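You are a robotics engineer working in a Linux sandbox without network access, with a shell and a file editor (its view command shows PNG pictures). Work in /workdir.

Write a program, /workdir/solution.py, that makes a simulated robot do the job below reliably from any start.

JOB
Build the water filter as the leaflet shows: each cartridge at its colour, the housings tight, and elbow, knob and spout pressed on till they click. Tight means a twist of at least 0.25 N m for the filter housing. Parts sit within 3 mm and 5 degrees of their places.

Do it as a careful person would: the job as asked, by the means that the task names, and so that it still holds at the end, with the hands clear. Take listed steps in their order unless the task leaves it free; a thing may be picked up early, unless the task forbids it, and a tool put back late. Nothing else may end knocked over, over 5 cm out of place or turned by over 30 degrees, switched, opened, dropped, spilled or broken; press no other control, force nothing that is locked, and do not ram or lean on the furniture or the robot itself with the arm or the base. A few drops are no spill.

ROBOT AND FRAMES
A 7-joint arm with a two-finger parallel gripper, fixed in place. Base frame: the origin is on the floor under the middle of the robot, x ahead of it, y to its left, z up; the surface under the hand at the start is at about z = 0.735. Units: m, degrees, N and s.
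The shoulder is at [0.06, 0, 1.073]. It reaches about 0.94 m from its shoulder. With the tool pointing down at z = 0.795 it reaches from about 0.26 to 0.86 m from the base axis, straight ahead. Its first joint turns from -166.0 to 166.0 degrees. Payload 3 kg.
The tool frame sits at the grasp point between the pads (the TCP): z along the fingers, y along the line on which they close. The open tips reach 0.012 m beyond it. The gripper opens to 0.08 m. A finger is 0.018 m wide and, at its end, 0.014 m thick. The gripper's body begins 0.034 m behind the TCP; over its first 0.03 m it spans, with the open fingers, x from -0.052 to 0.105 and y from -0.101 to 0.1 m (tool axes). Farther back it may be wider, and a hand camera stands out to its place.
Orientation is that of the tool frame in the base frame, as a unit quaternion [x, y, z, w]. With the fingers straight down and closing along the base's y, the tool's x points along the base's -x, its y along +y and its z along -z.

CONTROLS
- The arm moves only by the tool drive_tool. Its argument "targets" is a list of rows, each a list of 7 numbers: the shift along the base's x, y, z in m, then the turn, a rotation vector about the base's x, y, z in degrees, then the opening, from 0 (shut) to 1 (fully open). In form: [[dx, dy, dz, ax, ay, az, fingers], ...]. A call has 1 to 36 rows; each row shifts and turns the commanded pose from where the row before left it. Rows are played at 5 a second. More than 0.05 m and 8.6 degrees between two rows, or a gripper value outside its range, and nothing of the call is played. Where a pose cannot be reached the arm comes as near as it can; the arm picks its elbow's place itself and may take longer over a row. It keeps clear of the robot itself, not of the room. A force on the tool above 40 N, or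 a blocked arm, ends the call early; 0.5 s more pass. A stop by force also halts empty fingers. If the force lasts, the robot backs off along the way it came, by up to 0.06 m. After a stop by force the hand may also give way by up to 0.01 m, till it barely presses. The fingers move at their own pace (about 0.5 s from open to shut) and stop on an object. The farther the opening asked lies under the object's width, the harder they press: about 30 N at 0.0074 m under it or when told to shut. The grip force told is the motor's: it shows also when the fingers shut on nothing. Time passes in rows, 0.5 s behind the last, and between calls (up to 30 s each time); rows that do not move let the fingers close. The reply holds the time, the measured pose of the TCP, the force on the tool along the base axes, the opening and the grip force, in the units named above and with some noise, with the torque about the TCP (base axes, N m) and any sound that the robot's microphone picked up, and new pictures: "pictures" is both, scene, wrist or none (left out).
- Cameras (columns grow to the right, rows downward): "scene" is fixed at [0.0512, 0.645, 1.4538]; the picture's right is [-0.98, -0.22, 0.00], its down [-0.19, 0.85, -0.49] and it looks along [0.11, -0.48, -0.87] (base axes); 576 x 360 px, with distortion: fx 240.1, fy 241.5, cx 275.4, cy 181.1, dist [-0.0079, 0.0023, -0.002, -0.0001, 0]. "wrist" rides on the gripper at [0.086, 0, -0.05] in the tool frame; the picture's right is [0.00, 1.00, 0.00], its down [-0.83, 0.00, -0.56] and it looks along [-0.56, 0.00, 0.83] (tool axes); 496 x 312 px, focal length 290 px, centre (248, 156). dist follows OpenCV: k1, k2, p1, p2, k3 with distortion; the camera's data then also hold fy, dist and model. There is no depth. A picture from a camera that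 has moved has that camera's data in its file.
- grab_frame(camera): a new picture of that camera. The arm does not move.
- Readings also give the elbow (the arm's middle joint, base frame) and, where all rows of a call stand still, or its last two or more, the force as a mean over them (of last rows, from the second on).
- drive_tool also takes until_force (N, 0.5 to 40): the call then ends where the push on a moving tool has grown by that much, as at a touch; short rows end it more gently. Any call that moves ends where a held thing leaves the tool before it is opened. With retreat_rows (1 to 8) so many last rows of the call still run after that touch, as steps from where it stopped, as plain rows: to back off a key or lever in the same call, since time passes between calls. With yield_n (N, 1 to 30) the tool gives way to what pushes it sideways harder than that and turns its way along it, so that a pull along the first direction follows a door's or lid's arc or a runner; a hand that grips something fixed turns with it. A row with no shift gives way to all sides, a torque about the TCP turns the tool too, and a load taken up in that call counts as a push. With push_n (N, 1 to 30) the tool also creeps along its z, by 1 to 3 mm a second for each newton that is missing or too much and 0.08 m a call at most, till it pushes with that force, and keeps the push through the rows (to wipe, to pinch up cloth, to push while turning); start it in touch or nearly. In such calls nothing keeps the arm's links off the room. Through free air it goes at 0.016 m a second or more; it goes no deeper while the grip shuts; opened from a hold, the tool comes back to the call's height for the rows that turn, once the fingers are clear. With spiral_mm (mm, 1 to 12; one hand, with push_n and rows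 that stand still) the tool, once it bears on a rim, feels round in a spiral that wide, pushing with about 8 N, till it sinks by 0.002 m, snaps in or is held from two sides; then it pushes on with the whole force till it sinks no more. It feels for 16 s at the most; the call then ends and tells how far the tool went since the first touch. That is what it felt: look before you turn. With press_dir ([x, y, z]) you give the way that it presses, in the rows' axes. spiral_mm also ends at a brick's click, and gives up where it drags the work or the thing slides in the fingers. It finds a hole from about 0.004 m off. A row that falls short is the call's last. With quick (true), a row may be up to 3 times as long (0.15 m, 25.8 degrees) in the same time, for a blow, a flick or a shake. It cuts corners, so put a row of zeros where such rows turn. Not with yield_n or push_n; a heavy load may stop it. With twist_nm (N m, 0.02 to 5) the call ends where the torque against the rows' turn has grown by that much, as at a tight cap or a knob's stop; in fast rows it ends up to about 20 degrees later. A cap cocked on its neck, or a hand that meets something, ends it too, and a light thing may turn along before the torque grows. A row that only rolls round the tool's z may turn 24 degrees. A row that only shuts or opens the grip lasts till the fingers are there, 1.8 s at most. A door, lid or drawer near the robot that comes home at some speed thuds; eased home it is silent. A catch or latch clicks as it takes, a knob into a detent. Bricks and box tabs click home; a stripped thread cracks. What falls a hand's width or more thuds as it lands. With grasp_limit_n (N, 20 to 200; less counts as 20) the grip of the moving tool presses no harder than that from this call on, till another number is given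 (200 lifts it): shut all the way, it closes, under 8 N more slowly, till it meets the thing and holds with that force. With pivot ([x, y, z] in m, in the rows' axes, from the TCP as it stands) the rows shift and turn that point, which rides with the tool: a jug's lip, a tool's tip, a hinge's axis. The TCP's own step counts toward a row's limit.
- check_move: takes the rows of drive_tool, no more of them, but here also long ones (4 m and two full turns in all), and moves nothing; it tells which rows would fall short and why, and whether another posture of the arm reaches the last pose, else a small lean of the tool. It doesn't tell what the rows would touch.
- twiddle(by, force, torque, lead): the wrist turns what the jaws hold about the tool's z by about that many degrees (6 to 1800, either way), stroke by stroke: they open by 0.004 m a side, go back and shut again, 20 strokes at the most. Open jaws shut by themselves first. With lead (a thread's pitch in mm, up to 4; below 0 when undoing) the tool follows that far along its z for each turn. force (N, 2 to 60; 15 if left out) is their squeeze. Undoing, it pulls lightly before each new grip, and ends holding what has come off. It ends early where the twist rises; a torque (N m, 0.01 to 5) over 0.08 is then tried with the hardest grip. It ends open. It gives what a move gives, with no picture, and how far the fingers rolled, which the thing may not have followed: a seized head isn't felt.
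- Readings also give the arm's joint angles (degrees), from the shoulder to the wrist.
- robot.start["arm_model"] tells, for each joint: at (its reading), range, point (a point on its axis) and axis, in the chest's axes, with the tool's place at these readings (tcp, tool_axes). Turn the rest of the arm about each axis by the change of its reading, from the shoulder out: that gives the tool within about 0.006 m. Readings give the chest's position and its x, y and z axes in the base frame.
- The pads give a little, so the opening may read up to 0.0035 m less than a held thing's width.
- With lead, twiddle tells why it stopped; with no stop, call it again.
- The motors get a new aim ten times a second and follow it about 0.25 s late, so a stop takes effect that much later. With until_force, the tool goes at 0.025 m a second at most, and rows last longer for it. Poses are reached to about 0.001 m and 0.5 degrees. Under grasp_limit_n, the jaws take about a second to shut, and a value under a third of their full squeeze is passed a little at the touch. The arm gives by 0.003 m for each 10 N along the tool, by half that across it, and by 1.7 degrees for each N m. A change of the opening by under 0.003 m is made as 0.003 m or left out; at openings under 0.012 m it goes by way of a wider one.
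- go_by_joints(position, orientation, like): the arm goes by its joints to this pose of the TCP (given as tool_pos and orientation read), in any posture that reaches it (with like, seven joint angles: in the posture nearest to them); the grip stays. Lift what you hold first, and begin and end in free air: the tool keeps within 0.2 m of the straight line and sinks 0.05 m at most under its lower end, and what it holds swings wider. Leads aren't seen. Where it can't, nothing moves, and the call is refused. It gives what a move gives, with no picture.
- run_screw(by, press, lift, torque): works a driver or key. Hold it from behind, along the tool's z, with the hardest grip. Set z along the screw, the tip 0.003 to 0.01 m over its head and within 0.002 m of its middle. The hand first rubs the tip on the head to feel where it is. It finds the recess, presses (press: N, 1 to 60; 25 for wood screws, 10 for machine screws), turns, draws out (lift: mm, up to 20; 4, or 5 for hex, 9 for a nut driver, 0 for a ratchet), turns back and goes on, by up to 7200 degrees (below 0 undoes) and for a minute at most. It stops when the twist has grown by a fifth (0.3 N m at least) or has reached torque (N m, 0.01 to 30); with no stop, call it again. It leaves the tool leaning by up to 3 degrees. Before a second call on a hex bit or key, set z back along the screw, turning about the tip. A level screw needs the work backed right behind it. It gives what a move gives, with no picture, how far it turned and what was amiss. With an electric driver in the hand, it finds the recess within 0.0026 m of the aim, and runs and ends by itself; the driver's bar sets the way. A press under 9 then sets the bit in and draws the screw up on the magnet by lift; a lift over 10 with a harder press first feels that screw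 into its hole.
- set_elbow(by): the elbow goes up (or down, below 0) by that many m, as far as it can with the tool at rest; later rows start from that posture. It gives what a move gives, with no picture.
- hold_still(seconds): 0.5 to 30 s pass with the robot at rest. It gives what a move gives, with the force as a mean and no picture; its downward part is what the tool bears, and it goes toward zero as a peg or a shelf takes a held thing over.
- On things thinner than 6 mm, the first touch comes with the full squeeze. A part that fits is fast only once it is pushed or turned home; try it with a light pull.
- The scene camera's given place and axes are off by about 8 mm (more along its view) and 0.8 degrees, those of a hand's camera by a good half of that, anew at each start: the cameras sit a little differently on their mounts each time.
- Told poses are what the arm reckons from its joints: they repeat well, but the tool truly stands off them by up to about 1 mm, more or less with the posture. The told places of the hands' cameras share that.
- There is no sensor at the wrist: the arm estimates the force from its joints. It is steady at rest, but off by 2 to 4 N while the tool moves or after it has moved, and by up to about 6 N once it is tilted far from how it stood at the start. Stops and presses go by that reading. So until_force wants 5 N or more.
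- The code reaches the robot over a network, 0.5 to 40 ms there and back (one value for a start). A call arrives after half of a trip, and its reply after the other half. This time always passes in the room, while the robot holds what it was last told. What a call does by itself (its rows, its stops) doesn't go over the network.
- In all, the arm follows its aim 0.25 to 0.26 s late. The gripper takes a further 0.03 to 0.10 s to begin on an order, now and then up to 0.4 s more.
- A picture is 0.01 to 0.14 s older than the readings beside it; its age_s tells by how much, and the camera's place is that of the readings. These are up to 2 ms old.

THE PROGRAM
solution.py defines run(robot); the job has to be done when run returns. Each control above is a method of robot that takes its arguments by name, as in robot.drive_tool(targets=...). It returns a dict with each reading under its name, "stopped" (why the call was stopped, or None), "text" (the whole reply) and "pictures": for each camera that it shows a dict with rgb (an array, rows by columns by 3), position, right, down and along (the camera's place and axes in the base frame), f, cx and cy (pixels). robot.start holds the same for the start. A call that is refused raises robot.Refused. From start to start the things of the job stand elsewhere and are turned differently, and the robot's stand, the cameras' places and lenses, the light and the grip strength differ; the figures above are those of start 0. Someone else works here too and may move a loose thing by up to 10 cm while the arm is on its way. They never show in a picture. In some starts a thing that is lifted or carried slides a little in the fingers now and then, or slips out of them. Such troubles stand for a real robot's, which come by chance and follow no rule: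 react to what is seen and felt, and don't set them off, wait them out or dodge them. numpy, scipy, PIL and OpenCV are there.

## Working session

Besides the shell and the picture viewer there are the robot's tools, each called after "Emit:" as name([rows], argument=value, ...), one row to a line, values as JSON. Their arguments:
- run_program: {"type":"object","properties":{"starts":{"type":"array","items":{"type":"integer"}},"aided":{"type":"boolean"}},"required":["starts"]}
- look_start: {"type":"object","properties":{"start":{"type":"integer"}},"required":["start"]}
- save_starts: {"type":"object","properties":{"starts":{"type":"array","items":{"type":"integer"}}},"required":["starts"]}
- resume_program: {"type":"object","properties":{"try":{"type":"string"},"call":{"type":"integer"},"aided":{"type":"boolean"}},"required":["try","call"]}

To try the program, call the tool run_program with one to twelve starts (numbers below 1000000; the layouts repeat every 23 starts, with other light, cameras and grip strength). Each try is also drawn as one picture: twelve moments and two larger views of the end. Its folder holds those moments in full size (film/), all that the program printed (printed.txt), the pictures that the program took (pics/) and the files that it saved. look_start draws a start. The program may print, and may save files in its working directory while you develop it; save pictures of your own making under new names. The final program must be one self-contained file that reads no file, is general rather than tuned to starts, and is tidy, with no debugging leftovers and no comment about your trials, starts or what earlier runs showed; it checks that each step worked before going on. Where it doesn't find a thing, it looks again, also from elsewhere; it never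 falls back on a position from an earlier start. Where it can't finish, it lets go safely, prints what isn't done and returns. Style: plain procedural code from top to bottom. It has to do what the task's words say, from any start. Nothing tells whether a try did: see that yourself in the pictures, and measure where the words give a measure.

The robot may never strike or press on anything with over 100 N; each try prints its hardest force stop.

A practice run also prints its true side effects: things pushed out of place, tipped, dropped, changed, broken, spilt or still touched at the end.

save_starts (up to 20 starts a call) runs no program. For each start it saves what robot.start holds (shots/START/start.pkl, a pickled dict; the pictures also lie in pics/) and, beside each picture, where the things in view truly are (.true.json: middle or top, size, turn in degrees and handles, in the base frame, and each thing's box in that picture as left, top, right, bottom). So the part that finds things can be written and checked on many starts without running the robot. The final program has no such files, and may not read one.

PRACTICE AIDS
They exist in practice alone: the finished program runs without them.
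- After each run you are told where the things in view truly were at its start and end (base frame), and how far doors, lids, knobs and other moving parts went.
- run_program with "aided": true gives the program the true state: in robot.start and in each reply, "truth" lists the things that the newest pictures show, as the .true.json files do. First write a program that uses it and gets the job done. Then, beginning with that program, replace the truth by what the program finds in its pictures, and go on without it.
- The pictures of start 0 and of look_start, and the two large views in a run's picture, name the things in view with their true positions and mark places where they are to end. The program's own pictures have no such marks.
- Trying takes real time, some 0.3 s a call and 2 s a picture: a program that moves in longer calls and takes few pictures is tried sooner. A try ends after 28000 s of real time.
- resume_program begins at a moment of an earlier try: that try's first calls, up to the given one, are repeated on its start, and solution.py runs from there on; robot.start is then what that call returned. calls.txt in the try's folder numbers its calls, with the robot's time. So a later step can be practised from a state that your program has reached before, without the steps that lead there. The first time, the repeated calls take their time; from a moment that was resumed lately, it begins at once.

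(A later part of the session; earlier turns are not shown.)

```bash
cd /workdir && cat src/70_planning.py src/80_handling.py
```

```text
# ---------------------------------------------------------------------------- planning

KEYED = ('elbow', 'spout')
WALL = 7.5
HAND_ROOM = 120.0


def holds(places, yaws, tilts, width, backs=(0,), cost=0.0, steepest=-1, frame=np.eye(4)):
    """Ways to hold a part; those that lean no more than steepest will do for fitting it."""
    return [{'pose': shift(*place) @ frame @ turn(z=yaw) @ turn(y=tilt) @ DOWN @ shift(z=-back), 'width': width,
             'cost': cost + back / 10, 'final': abs(tilt) <= steepest}
            for place in places for yaw in yaws for tilt in tilts for back in backs]


def ways_to_hold(kind):
    near, far = range(-25, 26, 5), [tilt for tilt in range(-140, 141, 10) if abs(tilt) > 25]
    if kind == 'seal':
        return (holds([(0, 24.5, 3)], (0, 180), range(-40, 41, 5), WALL, (6, 8, 10), steepest=40) +
                holds([(0, 0, 3)], [0], range(-80, 81, 5), 55, (2, 5, 8, 10), steepest=40))
    if kind in CARTRIDGES:
        return (holds([(0, 0, 79)], [0], [*near, *far], 33.4, (0, 4), steepest=40) +
                holds([(0, 0, 64), (0, 0, 49), (0, 0, 18)], [0], far, 33.4, (0, 4), cost=0.2) +
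                holds([(0, 0, 88)], [0], [tilt for tilt in range(-145, 146, 5) if abs(tilt) > 35], 33.4, (4, 8), cost=3) +
                holds([(0, 0, 49)], [0], (-100, -90, -80, 80, 90, 100), 33.4, (7, 9), cost=4))
    if kind == 'housing':
        return (holds([(0, 0, 103)], [0], near, 52, steepest=25) +
                holds([(0, 0, 92), (0, 0, 33)], [0], far, 52, (0, 5), cost=0.6) +
                holds([(0, 0, 11)], [0], [tilt for tilt in far if abs(tilt) > 90], 57, (0, 5), cost=1) +
                holds([(0, 0, 75), (0, 0, 58)], [0], far, 52, (0, 5)))
    if kind == 'knob':
        return (holds([(0, 0, 14.5), (0, 0, 16.5)], [0], range(-40, 41, 5), 26.4, steepest=30) +
                holds([(0, 0, 4), (0, 0, 10), (0, 0, 16)], [0], far, 26.4, (0, 4), cost=1))
    if kind == 'elbow':
        yaws = [side + yaw for side in (0, 180) for yaw in range(-30, 31, 10)]
        tilts = [side * tilt for side in (-1, 1) for tilt in range(30, 127, 6)]
        lengthwise = [hold for skew in (-13, -7, 0, 7, 13) for hold in holds(
            [carry(turn(z=skew), (-5.5, 0, 23.6))], (skew - 90, skew + 90), tilts, 37.5, [6], cost=0.5 + abs(skew) / 50)]
        return (holds([(0, 0, 24.5)], yaws, range(-55, 56, 5), 26, steepest=55) + lengthwise +
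                holds([(0, 0, 5)], range(0, 360, 20), (-140, -130, 130, 140), 26, [4], cost=1) +
                holds([(0, 0, 15.5)], (0, 180), range(0, 360, 15), 31, [5], cost=0.5, frame=turn(x=90)))
    arc = [(0, -35 + 35 * np.cos(a), 130 + 35 * np.sin(a)) for a in np.radians((70, 90))]
    return (holds(arc, (-90, 90), range(-35, 36, 5), 10, steepest=35) +
            holds([(0, 0, 65), (0, 0, 100)], range(0, 360, 20), (-90, -70, -50, 50, 70, 90), 10, (0, 6), cost=4, steepest=90))


def grips_for(kind):
    """The ways to hold a part in which the hand doesn't foul it; one for fitting also has to show its foot."""
    grips, shape = [], SHAPES[kind]
    for grip in ways_to_hold(kind):
        pads = np.stack(grid((-9, -4, 0, 4, 9), np.array([-1, 1]) * (grip['width'] / 2 + 2), range(-20, 13, 4)), 1)
        palm, fingers = [gaps(carry(grip['pose'], points), shape).min() for points in (BODY_POINTS, pads)]
        camera = grip['pose'] @ CAMERA_MOUNT
        foot = (shape[0]['half'][0] + 1) * unit(camera[:3, 3] * [1, 1, 0])
        shown = angle_between(foot - camera[:3, 3], camera[:3, 2]) < 25.5 and not hidden(camera[:3, 3], foot[None], shape, 0)[0]
        if palm > 4.5 and (fingers > 0.1 or grip['width'] == WALL):
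            grips.append(dict(grip, final=grip['final'] and (shown or kind in (*KEYED, 'seal')),
                              cost=grip['cost'] + 2 * (kind == 'spout' and not shown)))
    return {key: np.array([grip[key] for grip in grips]) for key in grips[0]}


def raised(tools, distance):
    """Tool poses drawn back as nearly upward as the part between the fingers allows."""
    closing = tools[..., :3, 1]
    return shift(*(distance * unit(UP - closing[..., 2:] * closing)).T) @ tools


def on_stand(job, part):
    """Whether a part is the spout and sits on the peg of its stand."""
    return part['kind'] == 'spout' and part['pose'][2, 2] > 0.9


def in_the_way(job, part):
    """What the hand has to miss when it grips a part; lying parts count as thinner, since they roll aside."""
    rolling = [thing for thing in things_but(job, part) if thing['kind'] in LENGTHS and abs(thing['pose'][2, 2]) < 0.3]
    thinner = [dict(solid, half=(solid['half'][0] - 2.5, solid['half'][1])) for solid in solids_of(rolling)]
    return obstacles(job, part, *rolling) + thinner


def efforts(tools, widths, solids, lift):
    """How awkward it is to grip or let go at each tool pose and to rise from it; infinite where it can't be done."""
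    shape, widths = tools.shape[:-2], np.broadcast_to(widths, tools.shape[:-2]).ravel()
    tools = tools.reshape(-1, 4, 4)
    tilt, slope = angle_between(tools[:, :3, 2], -UP), np.abs(tools[:, 2, 1])
    load = np.maximum(strain(tools), strain(shift(z=lift) @ tools))
    costs = np.full(len(tools), np.inf)
    for width in np.unique(widths):
        chosen = np.flatnonzero((widths == width) & (load < 0.95) & (tilt < 95) & (slope < 0.5))
        tips = np.vstack([finger_points(width + 7), finger_points(width)])
        if len(chosen):
            fingers = clearance(tools[chosen], solids, tips)
            chosen, fingers = chosen[fingers > 0.7], fingers[fingers > 0.7]
        if len(chosen):
            body = np.min([clearance(raised(tools[chosen], d), solids, BODY_POINTS) for d in (0, 35, 75)], 0)
            costs[chosen] = np.where(body > 3.5, 1.5 * ramp(body, 14, 3) + ramp(fingers, 5, 0), np.inf)
    costs += 2 * load ** 2 + (tilt / 60) ** 2 + 4 * slope + np.abs(posture(tools)['roll']) / 400
    return costs.reshape(shape)


def repeats(part, tools, within=12):
    """A cost for each tool pose that has been tried on a part in vain."""
    flat = tools.reshape(-1, 4, 4)
    return sum(2.5 * (separation(flat, miss) < within).reshape(tools.shape[:-2]) for miss in part['misses'])


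def alike_poses(kind, pose):
    """All the poses in which a part would look the same."""
    if kind in KEYED:
        return pose[None]
    if abs(pose[2, 2]) < 0.998:
        pose = pose @ turn(z=heading(pose[2, :3]))
    poses = pose @ SPINS
    return np.vstack([poses, poses @ shift(z=LENGTHS[kind]) @ turn(x=180)]) if kind in (*CARTRIDGES, 'seal') else poses


def free_spots(job, part):
    """Level, open places on the board or the table before it, the handiest first."""
    spots = carry(first_of(job, 'board')['pose'], np.stack(grid(np.arange(-400, 401, 40), np.arange(-290, 100, 30), [0]), 1))
    around = spots[:, None] + 65 * SPINS[::4, :3, 0]
    heights = ground_height(job, around.reshape(-1, 3)).reshape(len(spots), -1)
    spots[:, 2], around[..., 2] = heights[:, 0], heights
    masks = [view['free'] for view in job['survey']]
    wood = belief(job, job['survey'], masks, 'pine', around).min(1)
    room = gaps(spots, solids_of(things_but(job, part, first_of(job, 'board'))))
    usable = (np.ptp(heights, axis=1) < 1) & (room > 70) & ((heights[:, 0] > TABLE) | (wood > 0.35))
    ways = [np.linalg.norm(spots - place, axis=1) for place in (middle_of(part), middle_of(job['base']))]
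    costs = np.abs(np.hypot(*(spots - SHOULDER)[:, :2].T) - 520) - 2 * np.minimum(room, 170) + 0.25 * sum(ways)
    chosen = []
    for spot in spots[usable][np.argsort(costs[usable])]:
        if all(np.linalg.norm(spot - other) > 130 for other in chosen):
            chosen.append(spot)
    return chosen[:3]


def stops_for(job, part):
    """Lots of poses in which a part can be put down, the best lot first; alike poses share a row."""
    kind, lots = part['kind'], []
    if kind == 'spout':
        return [(first_of(job, 'stand')['pose'] @ shift(z=13) @ SPINS)[:, None]]
    for spot in free_spots(job, part):
        ways = [shift(*spot) @ way for way in resting_ways(kind)[:1 if kind == 'seal' else 3]]
        if kind == 'elbow':
            on_rim = [ways[0][::2] @ shift(z=3.6) @ turn(x=lean) for lean in (-16, 16)]
            lots += [poses[:, None] for poses in (ways[0], np.vstack(on_rim), np.vstack(ways[1:])[::2])]
        else:
            lots += [(ways[0] @ SPINS)[None]] + [way[::2, None] @ turn(z=[0, 180]) for way in ways[1:]]
    return lots


def plan_move(job, part, seat, lift):
    """The best way to bring a part to its seat, or else to a stop from which it can be taken further; or None.

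    A free seal would be squashed by a grip across it, so it is first taken by its wall and hung round its post.
    """
    kind, solids = part['kind'], in_the_way(job, part)
    grips, poses, seats = grips_for(kind), alike_poses(kind, part['pose']), alike_poses(kind, seat)[:len(SPINS)]
    tools, widths, final = poses[:, None] @ grips['pose'], grips['width'], grips['final']
    picking = efforts(tools, widths, solids, 40) + grips['cost'] + repeats(part, tools)
    hung = kind == 'seal' and np.linalg.norm((middle_of(part) - seat[:3, 3])[:2]) < 21
    if kind == 'seal':
        final = final & ((widths == WALL) != hung)
        seats = seats if hung else seats @ shift(0, 10, 11)
    if not np.isfinite(picking).any():
        return None
    placing = np.full((len(seats), len(final)), np.inf)
    placing[:, final] = efforts(seats[:, None] @ grips['pose'][final], widths[final], solids, lift)
    ahead, goals, direct, tables = placing.min(0), seats[placing.argmin(0)], final & (widths != WALL), []
    for stops in [] if hung else stops_for(job, part):
        if (picking + ahead).min() < 6 + 5 * len(tables):
            break
        tables.append((stops, efforts(stops[:, :, None] @ grips['pose'], widths, solids, 40)))
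        for stops, table in tables * 3:
            onward = (table + grips['cost'] + ahead).min((1, 2), keepdims=True)
            through = (table + onward + 2).reshape(-1, len(final))
            better = through.min(0) < ahead
            ahead[better], direct[better] = through.min(0)[better], False
            goals[better] = stops.reshape(-1, 4, 4)[through.argmin(0)[better]]
    spin, index = np.unravel_index(np.argmin(picking + ahead), picking.shape)
    plan = {'cost': picking[spin, index] + ahead[index], 'part': part, 'pose': poses[spin], 'tool': tools[spin, index],
            'width': widths[index], 'goal': goals[index], 'direct': direct[index], 'rough': False}
    return plan if np.isfinite(plan['cost']) else None


def plan_fetch(job, part):
    """A plan to take a hemmed-in part to a free place, in whatever way the fingers fit round it; or None."""
    middle, low, spots = middle_of(part), heights_of(part)[0], free_spots(job, part)
    yaws, tilts, backs = grid(np.arange(0, 360, 10), np.arange(-45, 46, 15), (0, 6, 10))
    spans = (np.vstack([skin(piece, 0) for piece in solids_of([part])]) - middle) @ turn(z=yaws)[:, :3, 1].T
    tools = shift(*middle) @ turn(z=yaws) @ shift(y=(spans.min(0) + spans.max(0)) / 2) @ turn(y=tilts) @ DOWN @ shift(z=-backs)
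    widths, solids = 2 * np.ceil(np.ptp(spans, axis=0) / 2), in_the_way(job, part)
    costs = efforts(tools, widths, solids, 40) + widths / 10 + backs / 10 + repeats(part, tools)
    fitting = np.flatnonzero(np.isfinite(costs) & (widths < 68) & (gaps(carry(tools, BODY_POINTS), solids_of([part])).min(1) > 4))
    if not len(fitting) or not spots:
        return None
    moves = np.vstack([shift(*spot) @ SPINS[::4] @ shift(*-middle[:2], -low) for spot in spots[:2]])
    costs = costs[fitting] + efforts(moves[:, None] @ tools[fitting], widths[fitting], solids, 40)
    move, index = np.unravel_index(np.argmin(costs), costs.shape)
    plan = {'cost': costs[move, index], 'part': part, 'pose': part['pose'], 'tool': tools[fitting[index]],
            'width': widths[fitting[index]], 'goal': moves[move] @ part['pose'], 'direct': False, 'rough': True}
    return plan if np.isfinite(plan['cost']) else None


def nozzle_room(poses, seat):
    """How far the nozzle of a spout is from the axis of a seat."""
    return np.linalg.norm((carry(poses, NOZZLE) - seat[:3, 3])[..., :2], axis=-1)


def plan_swivel(job, spout, seat):
    """A plan to turn the spout on its stand till its nozzle leaves the hand room over a seat; or None."""
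    grips, peg, angles = grips_for('spout'), shift(*spout['pose'][:3, 3]), np.arange(-120, 121)
    poses = peg @ turn(z=angles) @ inverse(peg) @ spout['pose']
    tools = poses[::10, None] @ grips['pose']
    costs = efforts(tools, grips['width'], in_the_way(job, spout), 40) + repeats(spout, tools)
    rooms, plans = nozzle_room(poses, seat), []
    for last in 10 * np.flatnonzero(rooms[::10] > HAND_ROOM + 10):
        way = np.linspace(len(angles) // 2, last, len(angles)).astype(int)
        totals = costs[np.unique(way // 10)].max(0) + grips['cost'] + abs(angles[last]) / 100 - min(rooms[last], 160) / 30
        path = poses[way] @ grips['pose'][np.argmin(totals)]
        plans.append({'cost': totals.min(), 'part': spout, 'pose': spout['pose'], 'tool': path[0], 'path': path,
                      'width': grips['width'][0], 'rough': False})
    return min((plan for plan in plans if np.isfinite(plan['cost'])), key=lambda plan: plan['cost'], default=None)


def plan_push(job, part):
    """Two tool poses between which the shut fingers can push a hemmed-in part towards more room; or None."""
    body = np.vstack([skin(piece, 0) for piece in solids_of([part])])
    low, top = heights_of(part)
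    beside = solids_of(things_but(job, part, first_of(job, 'board')))
    yaws, tilts = grid((0, 90, 180, 270), (-40, -20, 0, 20, 40))
    starts, ends, costs = [], [], []
    for spin in SPINS[::2]:
        way = spin[:3, 0]
        for level, length in zip(*grid((low - 1, (low + top) / 2, top - 10), (40, 80))):
            rooms = gaps(body + np.linspace(0, length, 6)[:, None, None] * way, beside).min(1)
            touched = body[body[:, 2] > level]
            middle = touched.mean(0)
            reaches = np.linalg.norm(middle + np.outer((0, length), way) - SHOULDER, axis=1)
            if rooms.min() > min(rooms[0], 0) - 1 and reaches[1] < max(reaches[0] - 10, 850):
                tips = middle + way * (((touched - middle) @ way).min() - 20) + UP * (level - middle[2])
                tools = shift(*tips) @ spin @ turn(z=yaws) @ turn(y=tilts) @ DOWN @ shift(z=-12)
                starts += list(tools)
                ends += list(shift(*way * (length + 10)) @ tools)
                costs += [length / 40 - min(rooms[-1], 45) / 8] * len(tools)
    if not costs:
        return None
    starts, ends = np.array(starts), np.array(ends)
    middles = shift(*((ends - starts)[:, :3, 3] / 2).T) @ starts
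    costs = costs + efforts(np.array([starts, middles, ends]), 0, obstacles(job, part), 40).max(0) + repeats(part, starts, 40)
    best = np.argmin(costs)
    return (starts[best], ends[best]) if np.isfinite(costs[best]) else None


# ---------------------------------------------------------------------------- handling parts

TOUCH = 7.0
PEEK = 10.0


def opening_for(job, part, tool, width):
    """The widest opening around a part that the things next to it leave room for."""
    solids, plays = in_the_way(job, part), (22, 16, 11, 7)
    rooms = [clearance(tool[None], solids, finger_points(width + play))[0] for play in plays]
    return width + next(play for play, room in zip(plays, rooms) if room >= min(rooms[-1] - 0.5, 7))


def standoff(job, part, tool):
    """How far the tool has to be raised for the fingers to pass well over a part."""
    return max(heights_of(part)[1] - carry(tool, finger_points(job['opening']))[:, 2].min(), 0) + 18


def still_there(job, part):
    """Checks in a new picture, if the part is in view, that it hasn't been moved since it was last found."""
    view, others, seen = take_picture(job), dict(job, things=things_but(job, part)), dict(part)
    if len(visible_outline(part, obstacles(job, part), view, camera_of(job, view))[0]) < 20:
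        print('   still_there: not in view')  # DEBUG
        return True
    edges = fit(others, [view], [seen], [0.7, 0.7, 0.01, 0.01, 0.01, 0.01], (7, 5, 3, 2))[0]
    print('   still_there', round(edges, 2), round(rate(others, [view], seen), 2), middle_of(seen) - middle_of(part))  # DEBUG
    plain = edges > (0.4 if part['kind'] == 'spout' else 0.55) and rate(others, [view], seen) > 0.08
    confirmed = any(np.linalg.norm(middle_of(part) - place) < 4 for place in part['doubts'])
    part['doubts'] = [middle_of(part)]
    return confirmed or plain and np.linalg.norm(middle_of(seen) - middle_of(part)) < 3.5


def let_go(job):
    """Opens the fingers and draws the hand up from the part."""
    part, dropped = job['held'], lost_hold(job)
    job['held'] = None
    if dropped:
        print('!! dropped', part['kind'], SPY.n)  # DEBUG
        place = middle_of(part)
        part['pose'] = shift(*place[:2], ground_height(job, place[None])[0])
    set_opening(job, opening_for(job, part, job['aim'], job['width']))
    move_straight(job, raised(job['aim'], standoff(job, part, job['aim'])), pace=12)


def threaded(job):
    """Whether the hand grips across a seal that has stayed round, as it does round a post."""
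    return job['held']['kind'] == 'seal' and job['reply']['gripper_width'] > 0.045


def take_hold(job, plan):
    """Grips a part as planned; tells whether it is then between the fingers."""
    part, tool, width = plan['part'], plan['tool'], plan['width']
    set_opening(job, opening_for(job, part, tool, width))
    above = raised(tool, standoff(job, part, tool))
    if travel(job, above) and not still_there(job, part):
        return False
    part['misses'].append(tool)
    if separation(tool_pose(job), above) > 5:
        print('!! pick_up: not reached', part['kind'], SPY.n)  # DEBUG
        return False
    move_straight(job, tool, pace=4, until_force=TOUCH)
    short = carry(inverse(tool_pose(job)), tool[:3, 3])
    if np.linalg.norm(short) > 3.2:
        print('!! pick_up: touched early', part['kind'], SPY.n, short, job['reply']['contact_force'])  # DEBUG
        move_straight(job, above, pace=12)
        return False
    set_opening(job, width + 1)
    reached = shut(job)
    print('   gripped', round(reached, 1), job['reply']['gripper_force'])  # DEBUG
    job.update(held=part, grip=shift(short[0], 0, short[2]) @ inverse(tool) @ plan['pose'],
               width=width, gripped=max(reached, WALL))
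    yielding = plan['rough'] or part['kind'] == 'seal' and width > WALL and reached < 29
    if not (width / 5 if yielding else max(width - 5, width / 2)) < reached < width + 4:
        print('!! pick_up: bad grip', part['kind'], SPY.n, reached)  # DEBUG
        let_go(job)
    return bool(job['held'])


def pick_up(job, plan):
    """Grips a part as planned and lifts it; tells whether it is then held."""
    if not take_hold(job, plan):
        return False
    lift = (plan['pose'][:3, 2] if on_stand(job, plan['part']) else UP) * (8 if threaded(job) else 32)
    if move_straight(job, shift(*lift) @ job['aim'], 8, until_force=9) or lost_hold(job):
        print('!! pick_up: not lifted', plan['part']['kind'], SPY.n, job['reply']['stopped'])  # DEBUG
        if not lost_hold(job):
            move_straight(job, plan['tool'], pace=4, until_force=TOUCH)
        let_go(job)
        return False
    plan['part'].update(misses=[], fast=False)
    return True


def swivel_spout(job, seat):
    """Turns the spout on its stand, if its nozzle is where the hand has to go to reach a seat."""
    spout = first_of(job, 'spout')
    for _ in range(3):
        crowding = nozzle_room(spout['pose'], seat) < HAND_ROOM and locate(job, spout) and on_stand(job, spout)
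        plan = plan_swivel(job, spout, seat) if crowding else None
        if plan is None:
            break
        print('   swivel', SPY.n, nozzle_room(spout['pose'], seat).round(), _err(spout))  # DEBUG
        if take_hold(job, plan):
            drive(job, steps_along(plan['path'], 4), until_force=9)
            print('   swivelled', job['reply']['stopped'], job['reply']['contact_force'])  # DEBUG
            let_go(job)
            locate(job, spout)
            print('   swivel done', SPY.n, nozzle_room(spout['pose'], seat).round(), _err(spout))  # DEBUG
    spout['misses'] = []


def push_free(job, part):
    """Pushes a part that can't be gripped where it is to a place with more room; tells whether there is such a push."""
    push = plan_push(job, part)
    if push is None:
        return False
    start, end = push
    print('!! push', part['kind'], SPY.n, start[:3, 3], end[:3, 3])  # DEBUG
    part['misses'].append(start)
    set_opening(job, 0)
    if travel(job, raised(start, standoff(job, part, start))):
        if not move_straight(job, start, pace=4, until_force=TOUCH):
            move_straight(job, end, pace=4, until_force=TOUCH)
            part['pose'] = shift(*(job['aim'] - start)[:3, 3]) @ part['pose']
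        rise(job, 60)
    set_opening(job, 80)
    return True


def measure_grip(job, views):
    """Takes from pictures how the held part really sits between the fingers; it may have slid or swung."""
    part, tool = job['held'], views[-1]['tool']
    views, supple = [dict(view, tool=tool) for view in views], part['kind'] == 'seal'
    part['pose'] = before = tool @ job['grip']
    edges = edge_merit(job, views, part)

    def merit(poses):
        colours = likeness(job, views, [view['free'] for view in views], part, poses, 2)
        sunk = np.maximum(before[2, 3] - poses[:, 2, 3], 0)
        change = np.minimum((0.004 if supple else 0.012) * separation(shift(z=sunk) @ poses, before), 0.25)
        return edges(poses) + 0.5 * colours - 0.003 * sunk - change
    sink, swing = grid(np.arange(0, 25, 1.5), np.arange(-60, 61, 3))
    poses = shift(z=-sink) @ tool @ turn(y=swing) @ job['grip']
    slid = dict(part, pose=poses[np.argmax(merit(poses))])
    polish(slid, merit, [2.5, 0.2, 2.5, 2 * supple, 5 if supple else 2, 0], tool, 300)
    gain = np.diff(merit(np.array([before, slid['pose']])))[0]
    leeway = [1.5, 0.3, 1.5, 2, 4, 0.1] if supple else [0.4, 0.15, 0.6, 0.2, 0.4, 0.2]
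    found = [fit(job, views, [option], leeway, (2.5, 2, 1.5), [tool])[0] for option in (part, slid)]
    if gain > (0.3 if part['kind'] in ('knob', 'elbow') else 0.06) and found[1] > found[0]:
        part['pose'] = slid['pose']
    print('   measure_grip', np.round(found, 2), 'gain', round(gain, 2), *step_between(inverse(tool) @ before, inverse(tool) @ part['pose']), _held_err(job, views))  # DEBUG
    job['grip'] = inverse(tool) @ part['pose']


def tool_for(job, pose, height=0.0):
    """The tool pose that holds the part at a height over a pose."""
    return shift(z=height) @ pose @ inverse(job['grip'])


def lower(job, goal, height, force=TOUCH, pace=2.0):
    """Lowers the held part towards a height over a pose till it touches; tells the height that it got to."""
    move_straight(job, tool_for(job, goal, height), pace=pace, until_force=force)
    print('   lower', round(job['held']['pose'][2, 3] - goal[2, 3], 1), job['held']['pose'][:2, 3] - goal[:2, 3], job['reply']['contact_force'], (job['reply']['stopped'] or '')[:150])  # DEBUG
    return job['held']['pose'][2, 3] - goal[2, 3]


def sink_and_look(job, goal, height):
    """Lowers the held part to a height over a pose; gives two pictures of it, before different backgrounds."""
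    views = []
    for level in (height + PEEK, height):
        if job['held']['pose'][2, 3] - goal[2, 3] > level + 2:
            lower(job, goal, level, pace=5)
        views.append(take_picture(job))
    return views


def reachable(job, tool):
    """Whether the hand, as it grips now, can take up a pose."""
    points = np.vstack([BODY_POINTS, finger_points(job['width'])])
    return strain(tool) < 1.1 and clearance(tool[None], obstacles(job), points)[0] > -1
```

```bash
cd /workdir && cat src/85_fitting.py src/90_run.py src/dev.py
```

```text
# ---------------------------------------------------------------------------- fitting parts to the base

SEAT_HEIGHTS = {'seal': SLAB, 'housing': 40.0, 'elbow': SLAB, 'knob': SLAB, 'spout': SLAB, **dict.fromkeys(CARTRIDGES, BOSS_TOP)}
# Heights of a part's foot over its seat: where it is checked on the way down, where it has entered, where it is let go.
WAYS_DOWN = {'seal': ((23,), 13.5, 12), 'housing': ((124, 22), 16, 7.5), 'elbow': ((23,), 9.5, 0),
             'knob': ((20,), 7, 0), 'spout': ((28,), 13, 0), **dict.fromkeys(CARTRIDGES, ((34,), 11, 0))}
SNAPPING = ('elbow', 'knob', 'spout')
FEELERS = [(0, 0), (1.4, 0), (-1.4, 0), (0, 1.4), (0, -1.4), (2.8, 0), (-2.8, 0), (1.5, 1.8), (-1.5, -1.8), (1.5, -1.8),
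           (-1.5, 1.8), (4.2, 0), (-4.2, 0)]
THREAD_PITCH, THREAD_ANGLE, TIGHT = 3.0, 1080.0, 0.4


def base_seen(job, views):
    """The base's pose as pictures show it; None if they don't show it about where it was thought to be."""
    seen, others = dict(job['base']), dict(job, things=things_but(job, job['base']))
    edges = fit(others, views, [seen], [1, 1, 0.2, 0.01, 0.01, 0.3], (5, 3, 2, 1.5))[0]
    print('   base_seen', round(edges, 2), *step_between(job['base']['pose'], seen['pose']))  # DEBUG
    return seen['pose'] if edges > 0.35 and separation(seen['pose'], job['base']['pose']) < 4 else None


def base_in_place(job, views):
    """Checks, past the held part, that the base hasn't been moved; finds it again if it has."""
    if base_seen(job, [past_held(job, view) for view in views]) is None:
        print('!! base not seen', job['held']['kind'], SPY.n)  # DEBUG
        locate(job, job['base'])
        return False
    return True


def centre_on_stub(job, view, goal):
    """A pose on the base, shifted to where a close picture shows the stub that it is meant for."""
    pieces = [dict(piece, edges='sides foot top') for piece in SHAPES['base'][1:]
              if np.linalg.norm((job['base']['pose'] @ piece['pose'] - goal)[:2, 3]) < 10]
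    stub = dict(job['base'], shape=pieces[:1])
    edges = fit(dict(job, things=[]), [view], [stub], [1, 1, 0.01, 0.01, 0.01, 0.01], (5, 3, 2, 1.5))[0]
    print('   stub', round(edges, 2), step_between(job['base']['pose'], stub['pose'])[0])  # DEBUG
    return stub['pose'] @ inverse(job['base']['pose']) @ goal if edges > 0.45 else goal


def line_up(job, seat, wary):
    """Brings the held part to just over its seat, checking the grip and the base; gives the pose to aim at, or None."""
    part, kind = job['held'], job['held']['kind']
    heights, _, release = WAYS_DOWN[kind]
    goals = alike_poses(kind, job['base']['pose'] @ seat)[:len(SPINS)]
    costs = efforts(tool_for(job, goals, release), job['width'], obstacles(job), heights[0] - release)
    goal = goals[np.argmin(costs + threaded(job) * separation(goals, part['pose']) / 60)]
    if threaded(job):
        move_straight(job, tool_for(job, goal, heights[0]), pace=3)
    elif not reachable(job, tool_for(job, goal, release)) or not travel(job, tool_for(job, goal, heights[0] + PEEK)):
        print('!! line_up: not got there', kind, SPY.n)  # DEBUG
        return None
    for height in heights:
        views = sink_and_look(job, goal, height)
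        if lost_hold(job):
            return None
        measure_grip(job, views)
        if wary and height == heights[0] and not base_in_place(job, views):
            return None
        if kind in SNAPPING:
            goal = centre_on_stub(job, past_held(job, views[-1]), goal)
        if not reachable(job, tool_for(job, goal, release)):
            print('!! line_up: not reachable after measuring', kind, SPY.n)  # DEBUG
            return None
        if part['pose'][2, 3] - goal[2, 3] < height - 4:
            rise(job, height - (part['pose'] - goal)[2, 3])
        move_straight(job, tool_for(job, goal, height), pace=5)
    return goal


def over_rim(job, goal):
    """Lowers a seal a little way over its boss, and looks that it has stayed level, as it does if it clears the rim."""
    stopped_at = lower(job, goal, 13.5)
    measure_grip(job, [take_picture(job)])
    return stopped_at < 15.5 and angle_between(job['held']['pose'][:3, 2], goal[:3, 2]) < 4


def feel_in(job, goal):
    """Lowers the held part onto its stub, feeling around if it lands on the rim; gives the pose that took it, or None."""
    part, kind = job['held'], job['held']['kind']
    heights, entered, release = WAYS_DOWN[kind]
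    across, stubby = turn(z=heading(job['aim'][:3, 1]) - 90), kind in ('knob', 'elbow')
    for number, offset in enumerate(FEELERS[::5 if stubby else 1]):
        trial = shift(*carry(across, (*offset, 0))) @ goal
        if number:
            rise(job, max(heights[-1] - 2 - (part['pose'] - goal)[2, 3], 4))
            move_straight(job, tool_for(job, trial, heights[-1] - 2))
        if kind != 'seal' or over_rim(job, trial):
            if lower(job, trial, release - 25) >= entered and stubby and not lost_hold(job):
                pause(job, 3, push_n=9, spiral_mm=4, press_dir=[0, 0, -1])
                job['aim'], trial = tool_pose(job), shift(*(part['pose'] - trial)[:2, 3]) @ trial
                print('!! spiral', kind, SPY.n, (part['pose'] - goal)[:3, 3])  # DEBUG
            if (part['pose'] - goal)[2, 3] < entered and not lost_hold(job):
                return trial
        if lost_hold(job):
            break
    return None


def put_down(job, goal):
    """Sets the held part down at a free place and lets go of it; tells whether that worked."""
    kind = job['held']['kind']
    height = {'seal': 20, 'spout': 30}.get(kind, 35)
    if not travel(job, tool_for(job, goal, height + PEEK)):
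        return False
    views = sink_and_look(job, goal, height)
    if (kind != 'seal' or job['width'] == WALL) and not lost_hold(job):
        measure_grip(job, views)
    if lost_hold(job) or goal[2, 3] > BOARD + SLAB and not base_in_place(job, views):
        return False
    if not reachable(job, tool_for(job, goal)) or move_straight(job, tool_for(job, goal, height), pace=10):
        return False
    if kind == 'spout':
        landed = feel_in(job, goal) is not None
    else:
        if lower(job, goal, 8, pace=5) < 10:
            lower(job, goal, -30)
        landed = bool(job['reply']['stopped']) and not lost_hold(job)
    if landed:
        let_go(job)
    return landed


def put_aside(job):
    """Frees the hand: sets the held part down at a free place, or else right below where it is."""
    part = job['held']
    for stops in [] if threaded(job) else stops_for(job, part):
        goals = stops.reshape(-1, 4, 4)
        costs = efforts(goals @ inverse(job['grip']), job['width'], obstacles(job), 35)
        if lost_hold(job) or np.isfinite(costs.min()) and put_down(job, goals[np.argmin(costs)]):
            break
    if job['held'] and not lost_hold(job):
        move_straight(job, shift(z=TABLE - heights_of(part)[0] - 5) @ job['aim'], pace=3, until_force=TOUCH)
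    if job['held']:
        let_go(job)


def press_home(job, goal):
    """Presses the held part down till it clicks."""
    for force in (22, 30, 36):
        if 'snap' not in job['sounds'] and not lost_hold(job):
            lower(job, goal, -16, force, pace=1.0)
    job['held']['fast'] = 'snap' in job['sounds']
    return job['held']['fast']


def insert(job, seat):
    """Puts the held part on its seat, and presses it on if it has to click; tells whether that worked."""
    for attempt in range(3):
        job['sounds'] = ''
        goal = line_up(job, seat, attempt == 0)
        goal = goal if goal is None else feel_in(job, goal)
        if goal is not None and (job['held']['kind'] not in SNAPPING or press_home(job, goal)):
            return True
        print('!! insert failed', job['held']['kind'], SPY.n)  # DEBUG
        if lost_hold(job) or rise(job, 4 if threaded(job) else 25, until_force=15):
            break
    return False


def plan_stroke(job, housing, axis):
    """The grip and the angles, from first to last, of the longest stroke with which a housing can be turned."""
    angles, tilts = np.arange(0, -720, -5), np.arange(-24, 25, 4)
    grips = shift(z=103) @ turn(y=tilts) @ DOWN
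    costs = efforts((axis @ turn(z=angles[:72]))[:, None] @ grips, 56, obstacles(job, housing), 10)
    strokes = []
    for grip, tilt, column in zip(grips, tilts, np.tile(costs, (2, 1)).T):
        for first in range(72):
            count = min(np.argmax(np.r_[column[first:], np.inf] > 2.6), 29)
            rolls = posture(axis @ turn(z=angles[first:first + max(count, 1)]) @ grip)['roll']
            if count > 4 and np.abs(np.diff(rolls)).max() < 30:
                strokes.append((5 * count - 2 * abs(tilt) - 20 * column[first:first + count].mean(), grip,
                                angles[first], angles[first + count - 1]))
    return max(strokes, key=lambda stroke: stroke[0])[1:] if strokes else None


def screw(job, angle, pace):
    """Turns the hand clockwise down the thread till the twist rises; tells how far it turned."""
    before, count = job['aim'], int(np.ceil(angle / pace))
    drive(job, [(-UP * angle / count * THREAD_PITCH / 360, -UP * angle / count)] * count, twist_nm=TIGHT)
    return -step_between(before, job['aim'])[1][2]


def screw_tight(job, housing, seat):
    """Screws a housing down stroke by stroke, till two grips in a row meet the twist; tells whether it got tight."""
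    axis = job['base']['pose'] @ seat
    stroke = plan_stroke(job, housing, axis)
    if stroke is None:
        return False
    grip, first, last = stroke
    print('   stroke', first, last, grip[:3, 2])  # DEBUG
    start, turned, stops = axis @ turn(z=first) @ grip, 0.0, 0
    set_opening(job, 64)
    if not travel(job, shift(z=55) @ start):
        return False
    blocked = move_straight(job, shift(z=THREAD_ANGLE * THREAD_PITCH / 360) @ start, pace=5, until_force=TOUCH)
    while not blocked and stops < 2 and turned < THREAD_ANGLE + 720 and abs(shut(job) - 52) < 4:
        quick = 0 if stops else np.clip(THREAD_ANGLE - 25 - turned, 0, first - last)
        done = screw(job, quick, 7) if quick else 0
        if not (quick and job['reply']['stopped']) and quick < first - last:
            done += screw(job, first - last - quick, 1.5 if turned < THREAD_ANGLE + 60 else 2.5)
        turned += done
        met = 'torque' in (job['reply']['stopped'] or '')
        stops = met * (1 + stops * (done < 15))
        print('   turned', round(turned), job['reply']['torque'], job['reply']['contact_force'], (job['reply']['stopped'] or '')[:60])  # DEBUG
        set_opening(job, 64)
        trust_readings(job, 0.2)
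        if stops < 2:
            blocked = move_straight(job, shift(z=max(THREAD_ANGLE - turned, 0) * THREAD_PITCH / 360) @ start)
    set_opening(job, 64)
    rise(job, 50)
    housing['fast'] = stops == 2
    return housing['fast']


def sits_on(part, place, highest=3.0):
    """Whether a part stands at a place, square and turned the right way, and no higher over it than highest."""
    pose = min(alike_poses(part['kind'], part['pose']), key=lambda pose: np.abs(pose - place).sum())
    x, y, z = carry(inverse(place), pose[:3, 3])
    askew = [angle_between(pose[:3, axis], place[:3, axis]) for axis in ((0, 2) if part['kind'] in KEYED else (2,))]
    return np.hypot(x, y) < 2.8 and -6 < z < highest and max(askew) < 4.5


def inspect(job, part, seat):
    """Looks whether a part sits well on its seat, and leaves it with the pose in which it is seen."""
    kind, base = part['kind'], job['base']
    part['pose'] = base['pose'] @ seat
    views = observe(job, part, 300 if LENGTHS[kind] > 50 else 220, 2, carry(part['pose'], UP * min(LENGTHS[kind] / 2, 60)))
    seen = base_seen(job, views)
    seen = base['pose'] if seen is None else seen
    base['pose'] = shift(*0.4 * (seen - base['pose'])[:2, 3]) @ base['pose']
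    place, starts = seen @ seat, list(shift(z=[0, 6, 12]))
    if kind == 'seal':
        starts += list(shift(z=11) @ SPINS[::6] @ turn(y=20))
    options, others = [dict(part, pose=place @ start) for start in starts], dict(job, things=things_but(job, part))
    scores = np.array([fit(others, views, [option], [0.7, 0.7, 3, 1.5, 1.5, 4], (6, 4, 3, 2, 1.5), [place])[0] for option in options])
    best = np.argmax(scores - 0.04 * (np.arange(len(scores)) > 0))
    part['pose'] = options[best]['pose']
    print('   inspect', scores, round(rate(job, views, part), 2), *step_between(place, part['pose']))  # DEBUG
    return scores[best] > 0.5 and rate(job, views, part) > (0.25 if kind == 'seal' else 0.03) and sits_on(part, place)


def join_base(job, part, seat):
    """From now on a fitted part counts as a piece of the base."""
    firm = part['kind'] in ('housing', 'knob', 'elbow')
    pieces = [dict(piece, pose=seat @ piece['pose'], edges=piece['edges'] * firm) for piece in part['shape']]
    job['base']['shape'] = job['base']['shape'] + pieces
    job['things'] = things_but(job, part)


# ---------------------------------------------------------------------------- the job

STEPS = ([('seal', x, 0) for x in BOSSES], [(kind, x, 0) for kind, x in zip(CARTRIDGES, BOSSES)],
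         [('housing', x, 0) for x in BOSSES], [('elbow', -157, 0)], [('knob', 157, -27)], [('spout', 157, 24)])


def seat_of(task):
    kind, x, y = task
    return shift(x, y, SEAT_HEIGHTS[kind])


def plan_task(job, task, part):
    heights, _, release = WAYS_DOWN[task[0]]
    return plan_move(job, part, job['base']['pose'] @ seat_of(task) @ shift(z=release), heights[0] - release)


def task_for(job, tasks, part):
    """The first of the tasks for a part's kind, unless the part already stands over the seat of another."""
    place = carry(inverse(job['base']['pose']), middle_of(part))[:2]
    return min((task for task in tasks if task[0] == part['kind']), key=lambda task: np.hypot(*(place - task[1:])) > 19)


def easiest(job, tasks):
    """Of the loose parts for some tasks, the one that is easiest to fit now."""
    def trouble(part):
        task = task_for(job, tasks, part)
        plan, way = plan_task(job, task, part), carry(job['base']['pose'], (*task[1:], 0)) - middle_of(part)
        return (plan['cost'] if plan else 100) + np.linalg.norm(way) / 100 + 50 * part['failures']
    return min((thing for thing in job['things'] if any(thing['kind'] == task[0] for task in tasks)), key=trouble)


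def bring(job, plan, seat):
    """Carries out a plan, which leaves the hand empty; tells whether it went as planned."""
    done = pick_up(job, plan) and (insert(job, seat) if plan['direct'] else put_down(job, plan['goal']))
    if job['held']:
        (let_go if done else put_aside)(job)
    return done


def install(job, tasks, part):
    """Finds a part, takes it to a seat by way of any stops that it needs, and checks it there; gives the task done."""
    kind, smooth = part['kind'], True
    if kind != 'spout':
        swivel_spout(job, job['base']['pose'] @ seat_of(task_for(job, tasks, part)))
    for _ in range(8):
        if not smooth:
            locate(job, job['base'])
        if not locate(job, part):
            break
        task = task_for(job, tasks, part)
        seat = seat_of(task)
        if sits_on(part, job['base']['pose'] @ seat) and (part['fast'] or kind not in (*SNAPPING, 'housing')):
            return task
        if kind != 'housing' or not sits_on(part, job['base']['pose'] @ seat, 12):
            plan = plan_task(job, task, part)
            if plan is None or len(part['misses']) % 3 == 2:
                plan = plan_fetch(job, part) or plan
            show_plan(job, task, part, plan)  # DEBUG
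            if plan is None and not push_free(job, part):
                break
            smooth = plan is not None and bring(job, plan, seat)
            if not smooth or not plan['direct']:
                continue
        firm = kind != 'housing' or screw_tight(job, part, seat)
        smooth = inspect(job, part, seat) and firm
        if smooth:
            return task
        print('!! not well', kind, SPY.n, firm)  # DEBUG
    return None


def build(job):
    """Does the steps in their order, and strikes each task off when it is done."""
    if not survey(job):
        return
    for tasks in job['steps']:
        failures = 0
        while tasks and failures < 4:
            part = easiest(job, tasks)
            task = install(job, tasks, part)
            if task:
                join_base(job, part, seat_of(task))
                tasks.remove(task)
            else:
                part['failures'] += 1
                failures += 1
        if tasks:
            return


def run(robot):
    job = {'robot': robot, 'reply': robot.start, 'opening': 80.0, 'held': None, 'sounds': '', 'mount': CAMERA_MOUNT,
           'things': [], 'steps': [list(step) for step in STEPS]}
    job['aim'] = home = tool_pose(job)
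    try:
        build(job)
    except robot.Refused as refusal:
        print('The robot refused a move:', refusal)
        if job['held']:
            put_aside(job)
    set_opening(job, 80)
    if not travel(job, home):
        rise(job, 120, until_force=15)
    left = [task[0] for tasks in job['steps'] for task in tasks]
    print('Not done: ' + ', '.join(left) if left else 'The water filter is built.')
# ---- development hook
import pickle as _pickle, traceback as _tb, time as _time
_run = run
np.set_printoptions(precision=2, suppress=True, linewidth=200)
class _Spy:
    def __init__(s, robot):
        s._r = robot; s.start = robot.start; s.Refused = robot.Refused; s.log = []; s.n = 0; s.sabotage = False; s.stream = open('log.pkl', 'wb'); s.truth = {}; s.last = robot.start; s.trace = open('trace.txt', 'w', buffering=1)
    def __getattr__(s, name):
        def call(**kw):
            if s.sabotage and name == 'drive_tool' and len(kw['targets']) > 3:
                s.sabotage = False; rows = [list(r) for r in kw['targets']]; k = int(_RNG.integers(2, len(rows)))
                rows = rows[:k + 1]; rows[-1][6] = min(s.last['gripper_width'] / 0.08 + 0.15, 1)
                r = s._r.drive_tool(targets=rows); heard = r.get('heard')
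                r = dict(s._r.drive_tool(targets=[[0] * 7])); s.n += 1
                r['stopped'] = f'FORCED in row {k}: the held thing left the tool; the commanded pose is now the measured one'; r['heard'] = heard
            else:
                r = getattr(s._r, name)(**kw)
            s.n += 1
            if 'tool_pos' in r: s.last = r
            if 'tool_pos' in r:
                rows = np.array(kw.get('targets', np.zeros((0, 7)))); tot = rows.sum(0)
                s.trace.write(f"{s.n} {len(rows)}r d{np.round(tot[:3]*1000,1)} a{np.round(tot[3:6],1)} o{rows[-1,6]*80 if len(rows) else 0:.0f} { {k:v for k,v in kw.items() if k!='targets'} or ''} -> p{np.round(np.array(r['tool_pos'])*1000,1)} q{np.round(r['joint angles']).astype(int)} f{r['contact_force']} w{r['gripper_width']*1000:.1f} g{r['gripper_force']} {(r['stopped'] or '')[:70]} {r.get('heard') or ''}\n")
            if r.get('stopped') and 'until_force' not in kw and 'twist_nm' not in kw: print(f'   [call {s.n} {name} stopped: {r["stopped"][:200]}]', s.last['tool_pos'], s.last['joint angles'])
            if r.get('heard'): print(f'   [call {s.n} heard {r["heard"]}]')
            if r.get('pictures'):
                s.log.append(dict(call=s.n, t=s.last['t'], tool_pos=s.last['tool_pos'], orientation=s.last['orientation'], joints=s.last['joint angles'], width=s.last['gripper_width'], pictures=r['pictures'], truth=r.get('truth', [])))
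                _pickle.dump(s.log[-1], s.stream); s.stream.flush(); s.log[-1]['pictures'] = None
            return r
        return call
def run(robot):
    global SPY
    SPY = _Spy(robot); t0 = _time.process_time()
    import contextlib
    with open('out.txt', 'w', buffering=1) as f, contextlib.redirect_stdout(f):
        try: _run(SPY) if not globals().get('RESUME') else _resume(SPY)
        except Exception: print('CRASH', _tb.format_exc())
    text = open('out.txt').read(); marks = [' '.join(l[3:].split())[:48] for l in text.splitlines() if l.startswith('!!')]
    print(len(marks), '' if DROPS else '; '.join(marks[:12]), text[text.index('CRASH'):][-700:] if 'CRASH' in text else text.splitlines()[-1])
    print('cpu', round(_time.process_time() - t0), 'calls', SPY.n, 'pictures', len(SPY.log), 't', SPY.last['t'], 'MB', __import__('resource').getrusage(0).ru_maxrss // 1000, 'forced', _FORCED)
_KIND={'filter base':'base','housing seal':'seal','sediment cartridge':'sediment','carbon cartridge':'carbon','mineral cartridge':'mineral','filter housing':'housing','spout':'spout','tap knob':'knob','inlet elbow':'elbow','seal rest':'rest','walnut pastry board':'board','spout stand':'stand'}
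_MID={'base':(0,0,36),'seal':(0,0,3),'sediment':(0,0,49),'carbon':(0,0,49),'mineral':(0,0,49),'housing':(0,0,61),'spout':(0,-31,85.5),'knob':(0,0,9.5),'elbow':(-5.5,0,16)}
def _err(th):
    T=[t for l in SPY.log[-3:] for t in l['truth'] if _KIND.get(t['name'])==th['kind']]
    if not T: return ''
    c=carry(th['pose'],_MID[th['kind']]); t=min(T[::-1],key=lambda t:np.linalg.norm(np.array(t['centre'])*1000-c))
    return f"err {c-np.array(t['centre'])*1000} yaw {wrap(heading(th['pose'][:3,0])-t['yaw']):.1f} tilt {angle_between(th['pose'][:3,2],UP):.0f}/{t['tilt']}"
def show_plan(job, task, part, plan):
    s=f"[{SPY.n} p{len(SPY.log)}] {task} at {middle_of(part).round()} up{part['pose'][2,2]:.2f} {_err(part)} "
    if plan:
        g=inverse(plan['pose'])@plan['tool']
        s+='ROUGH '*plan['rough']+f"w{plan['width']:.0f} cost {plan['cost']:.1f} tilt {np.degrees(np.arctan2(g[2,0],-g[2,2])):.0f} h {g[2,3]:.0f} yaw {heading(g[:3,1])-90:.0f} "+('direct' if plan['direct'] else f"stop {plan['goal'][:3,3].round()} up {plan['goal'][2,2]:.2f}")
    print(s if plan else s+'NO PLAN')
    _pickle.dump({k:v for k,v in job.items() if k not in ('robot','reply','survey')},open(f'job{SPY.n}.pkl','wb'))
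_HELD = []
def _held_err(job, views):
    part, tool = job['held'], views[-1]['tool']
    T = [t for t in SPY.log[-1]['truth'] if _KIND.get(t['name']) == part['kind'] and np.linalg.norm(np.array(t['centre']) * 1000 - tool[:3, 3]) < 110]
    _HELD.append(dict(kind=part['kind'], grip=job['grip'], n=len(views), pic=len(SPY.log) - 1, call=SPY.n)); _pickle.dump(_HELD, open('held.pkl', 'wb'))
    if not T: return ''
    c = carry(part['pose'], _MID[part['kind']]); t = min(T, key=lambda t: np.linalg.norm(np.array(t['centre']) * 1000 - c))
    return f"ERR {(c - np.array(t['centre']) * 1000).round(1)} tilt {angle_between(part['pose'][:3, 2], UP):.0f}/{t['tilt']}"
def _resume(robot):
    global survey
    folder, call = RESUME; SPY.n = call
    state = _pickle.load(open(f'{folder}/job{call}.pkl', 'rb'))
    views = [read_picture(dict(l, gripper_width=l['width'])) for l in _readlog(state.get('source', folder) + '/log.pkl')[:12]]
    def survey(job):
        job.update(state, survey=views, source=state.get('source', folder)); return True
    _run(robot)

def _readlog(path):
    out = []
    with open(path, 'rb') as f:
        while True:
            try: x = _pickle.load(f)
            except Exception: return out
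            out += x if isinstance(x, list) else [x]
DROPS, _FORCED, _RNG, _travel, _build = {}, {}, np.random.default_rng(), travel, build
def travel(job, goal):
    if job['held']:
        kind = job['held']['kind']; kind = 'cartridge' if kind in CARTRIDGES else kind
        chance, most = DROPS.get(kind, (0, 0))
        if _FORCED.get(kind, 0) < most and _RNG.random() < chance and separation(job['aim'], goal) > 70:
            SPY.sabotage = True; _FORCED[kind] = _FORCED.get(kind, 0) + 1
    done = _travel(job, goal); SPY.sabotage = False
    return done
def build(job):
    _build(job)
    while DROPS and 'base' in job and any(job['steps']):
        k = next(k for k, t in enumerate(job['steps']) if t); print('!! GIVEN UP', job['steps'][k], SPY.n); job.setdefault('given_up', []).extend(job['steps'][k]); job['steps'][k] = []
        global survey
        survey = lambda job: True
        _build(job)
    job['steps'].append(job.get('given_up', []))
```

```bash
cd /workdir && cat rj.py rl.py off.py see.py crops.py; ls runs | tail -15; ls runs/034_start20 | head -30
```

```text
from off import *
def runjob(run,call=None):
    run='/workdir/runs/'+run; V=load(run)
    fs=sorted(glob.glob(run+'/job*.pkl'),key=lambda f:int(f.split('job')[-1][:-4]))
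    def at(c):
        f=[f for f in fs if int(f.split('job')[-1][:-4])<=c][-1]; job=pickle.load(open(f,'rb'))
        for t in job['things']:
            old=t['shape']; t.setdefault('doubts',[]); t['shape']=S.SHAPES[t['kind']]+[dict({'rounding':0},**p) for p in old[len(S.SHAPES[t['kind']]):]]
        job['survey']=V[:12]; return job
    return V,at
def crop(im,c,w,h): return cv2.getRectSubPix(im,(w,h),tuple(map(float,c)))
def draw(job,v,things,zoom=3):
    im=cv2.resize((v['rgb'][:,:,::-1]*255).astype(np.uint8),None,fx=zoom,fy=zoom,interpolation=cv2.INTER_CUBIC); cam=S.camera_of(job,v)
    for th,col in zip(things,[(0,255,0),(0,0,255),(255,0,255)]*3):
        P,_=S.visible_outline(th,S.solids_of([o for o in things if o is not th]),v,cam)
        for q in (S.project(v,cam,P)+.5)*zoom-.5: cv2.circle(im,tuple(np.round(q*8).astype(int)),10,col,-1,cv2.LINE_AA,3)
    return im
import pickle
def readlog(path):
    out = []
    with open(path, 'rb') as f:
        while True:
            try: x = pickle.load(f)
            except Exception: return out
            out += x if isinstance(x, list) else [x]
from rl import readlog
import glob,pickle,os,types,numpy as np,cv2,time
np.set_printoptions(precision=2,suppress=True,linewidth=200)
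S=types.ModuleType('S'); src=''.join(open(f).read() for f in sorted(glob.glob('/workdir/src/[0-9]*.py')))
open('/workdir/v/cat.py','w').write(src); exec(compile(src,'/workdir/v/cat.py','exec'),S.__dict__)
SURV=sorted(glob.glob('/workdir/runs/01[56]_*'),key=lambda r:int(r.split('start')[1]))
def load(run):
    L=readlog(run+'/log.pkl')
    V=[]
    for l in L:
        v=S.read_picture(dict(l,gripper_width=l['width'])); v['log']=l; V.append(v)
    return V
def truths(V):
    T={}
    for v in V:
        for t in v['log']['truth']: T[(t['name'],tuple(t['centre']) if 'housing' in t['name'] else 0)]=t
    return list(T.values())
def job_of(run,V):
    f=run+'/mount.npy'; job={}
    if os.path.exists(f): job['mount']=np.load(f)
    else: S.calibrate(job,V[:12])
    return job

KIND={'filter base':'base','housing seal':'seal','sediment cartridge':'sediment','carbon cartridge':'carbon','mineral cartridge':'mineral','filter housing':'housing','spout':'spout','tap knob':'knob','inlet elbow':'elbow','seal rest':'rest','walnut pastry board':'board','spout stand':'stand'}
MID={'base':(0,0,36),'seal':(0,0,3),'sediment':(0,0,49),'carbon':(0,0,49),'mineral':(0,0,49),'housing':(0,0,61),'spout':(0,-31,85.5),'knob':(0,0,9.5),'elbow':(-5.5,0,16),'rest':(0,0,6),'board':(0,0,-6),'stand':(0,0,15)}
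def true_thing(t):
    k=KIND[t['name']]; R=S.turn(z=t['yaw'])@(S.turn(y=t['tilt']) if k!='spout' else S.turn(x=t['tilt']))
    return S.new_thing(k,S.shift(*np.array(t['centre'])*1000)@R@S.shift(*-np.array(MID[k])))
def true_things(V): return [true_thing(t) for t in truths(V) if t['name'] in KIND]
def centre(th): return S.carry(th['pose'],MID[th['kind']])
def overlay(job,v,things,zoom=2,crop=None):
    im=cv2.resize((v['rgb'][:,:,::-1]*255).astype(np.uint8),None,fx=zoom,fy=zoom,interpolation=cv2.INTER_CUBIC); cam=S.camera_of(job,v)
    for th in things:
        P,_=S.visible_outline(th,S.solids_of([o for o in job['things'] if o is not th and o['kind']!='board']),v,cam)
        for q in (S.project(v,cam,P)+.5)*zoom-.5: cv2.circle(im,tuple(np.round(q*8).astype(int)),7,(0,255,0),-1,cv2.LINE_AA,3)
    if crop:
        c=S.project(v,cam,centre(things[0]))*zoom; im=cv2.getRectSubPix(im,(crop,crop),tuple(c))
    return cv2.rotate(im,cv2.ROTATE_180)
from mont import mont
# see.py RUN cols scale idx...  (pictures by log index, rotated so fingers are on top)
import sys,pickle,cv2,numpy as np
from mont import mont
from rl import readlog
L=readlog('runs/'+sys.argv[1]+'/log.pkl'); ims=[]
for k in map(int,sys.argv[4:]):
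    im=np.ascontiguousarray(np.asarray(L[k]['pictures']['wrist']['rgb'])[:,:,::-1]); cv2.putText(im,f"{k} c{L[k]['call']}",(5,15),0,.5,(0,0,255),1); ims.append(im)
mont(ims,int(sys.argv[2]),'v/a.png',float(sys.argv[3]))
# crops.py RUN name first last size [cols]: crops round a true thing
from rj import *
import sys
run,name,a,b,size=sys.argv[1],sys.argv[2],*map(int,sys.argv[3:6])
L=readlog(f'runs/{run}/log.pkl'); job=pickle.load(open(sorted(glob.glob(f'runs/{run}/job*.pkl'))[0],'rb')); ims=[]
for k in range(a,min(b,len(L))):
    l=L[k]; v=S.read_picture(dict(l,gripper_width=l['width'])); cam=S.camera_of(job,v)
    for t in l['truth']:
        if name in t['name'] and t['name'] not in('spout stand','seal rest'):
            c=np.array(t['centre'])*1000; d=np.linalg.norm(c-cam[:3,3]); q=S.project(v,cam,c)
            if d<330 and 10<q[0]<486 and 10<q[1]<302:
                w=int(size*290/d); im=cv2.resize(crop((v['rgb'][:,:,::-1]*255).astype(np.uint8),q,w,w),(150,150),interpolation=cv2.INTER_CUBIC); im=cv2.rotate(im,cv2.ROTATE_180)
                cv2.putText(im,f"{k} t{t['tilt']}",(2,12),0,.45,(0,0,255),1); ims.append(im)
mont(ims[:40],10,'v/a.png')
033_start4
033_start5
033_start9
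034_start0
034_start10
034_start12
034_start14
034_start18
034_start19
034_start20
034_start22
034_start3
034_start5
034_start6
034_start7
calls.txt
film
film.png
held.pkl
job1001.pkl
job102.pkl
job1050.pkl
job1073.pkl
job1102.pkl
job1136.pkl
job1158.pkl
job1180.pkl
job1202.pkl
job1224.pkl
job124.pkl
job1246.pkl
job1268.pkl
job1290.pkl
job1312.pkl
job1334.pkl
job1356.pkl
job1378.pkl
job1400.pkl
job1422.pkl
job1444.pkl
job1466.pkl
job1488.pkl
job150.pkl
job1510.pkl
job1532.pkl
```

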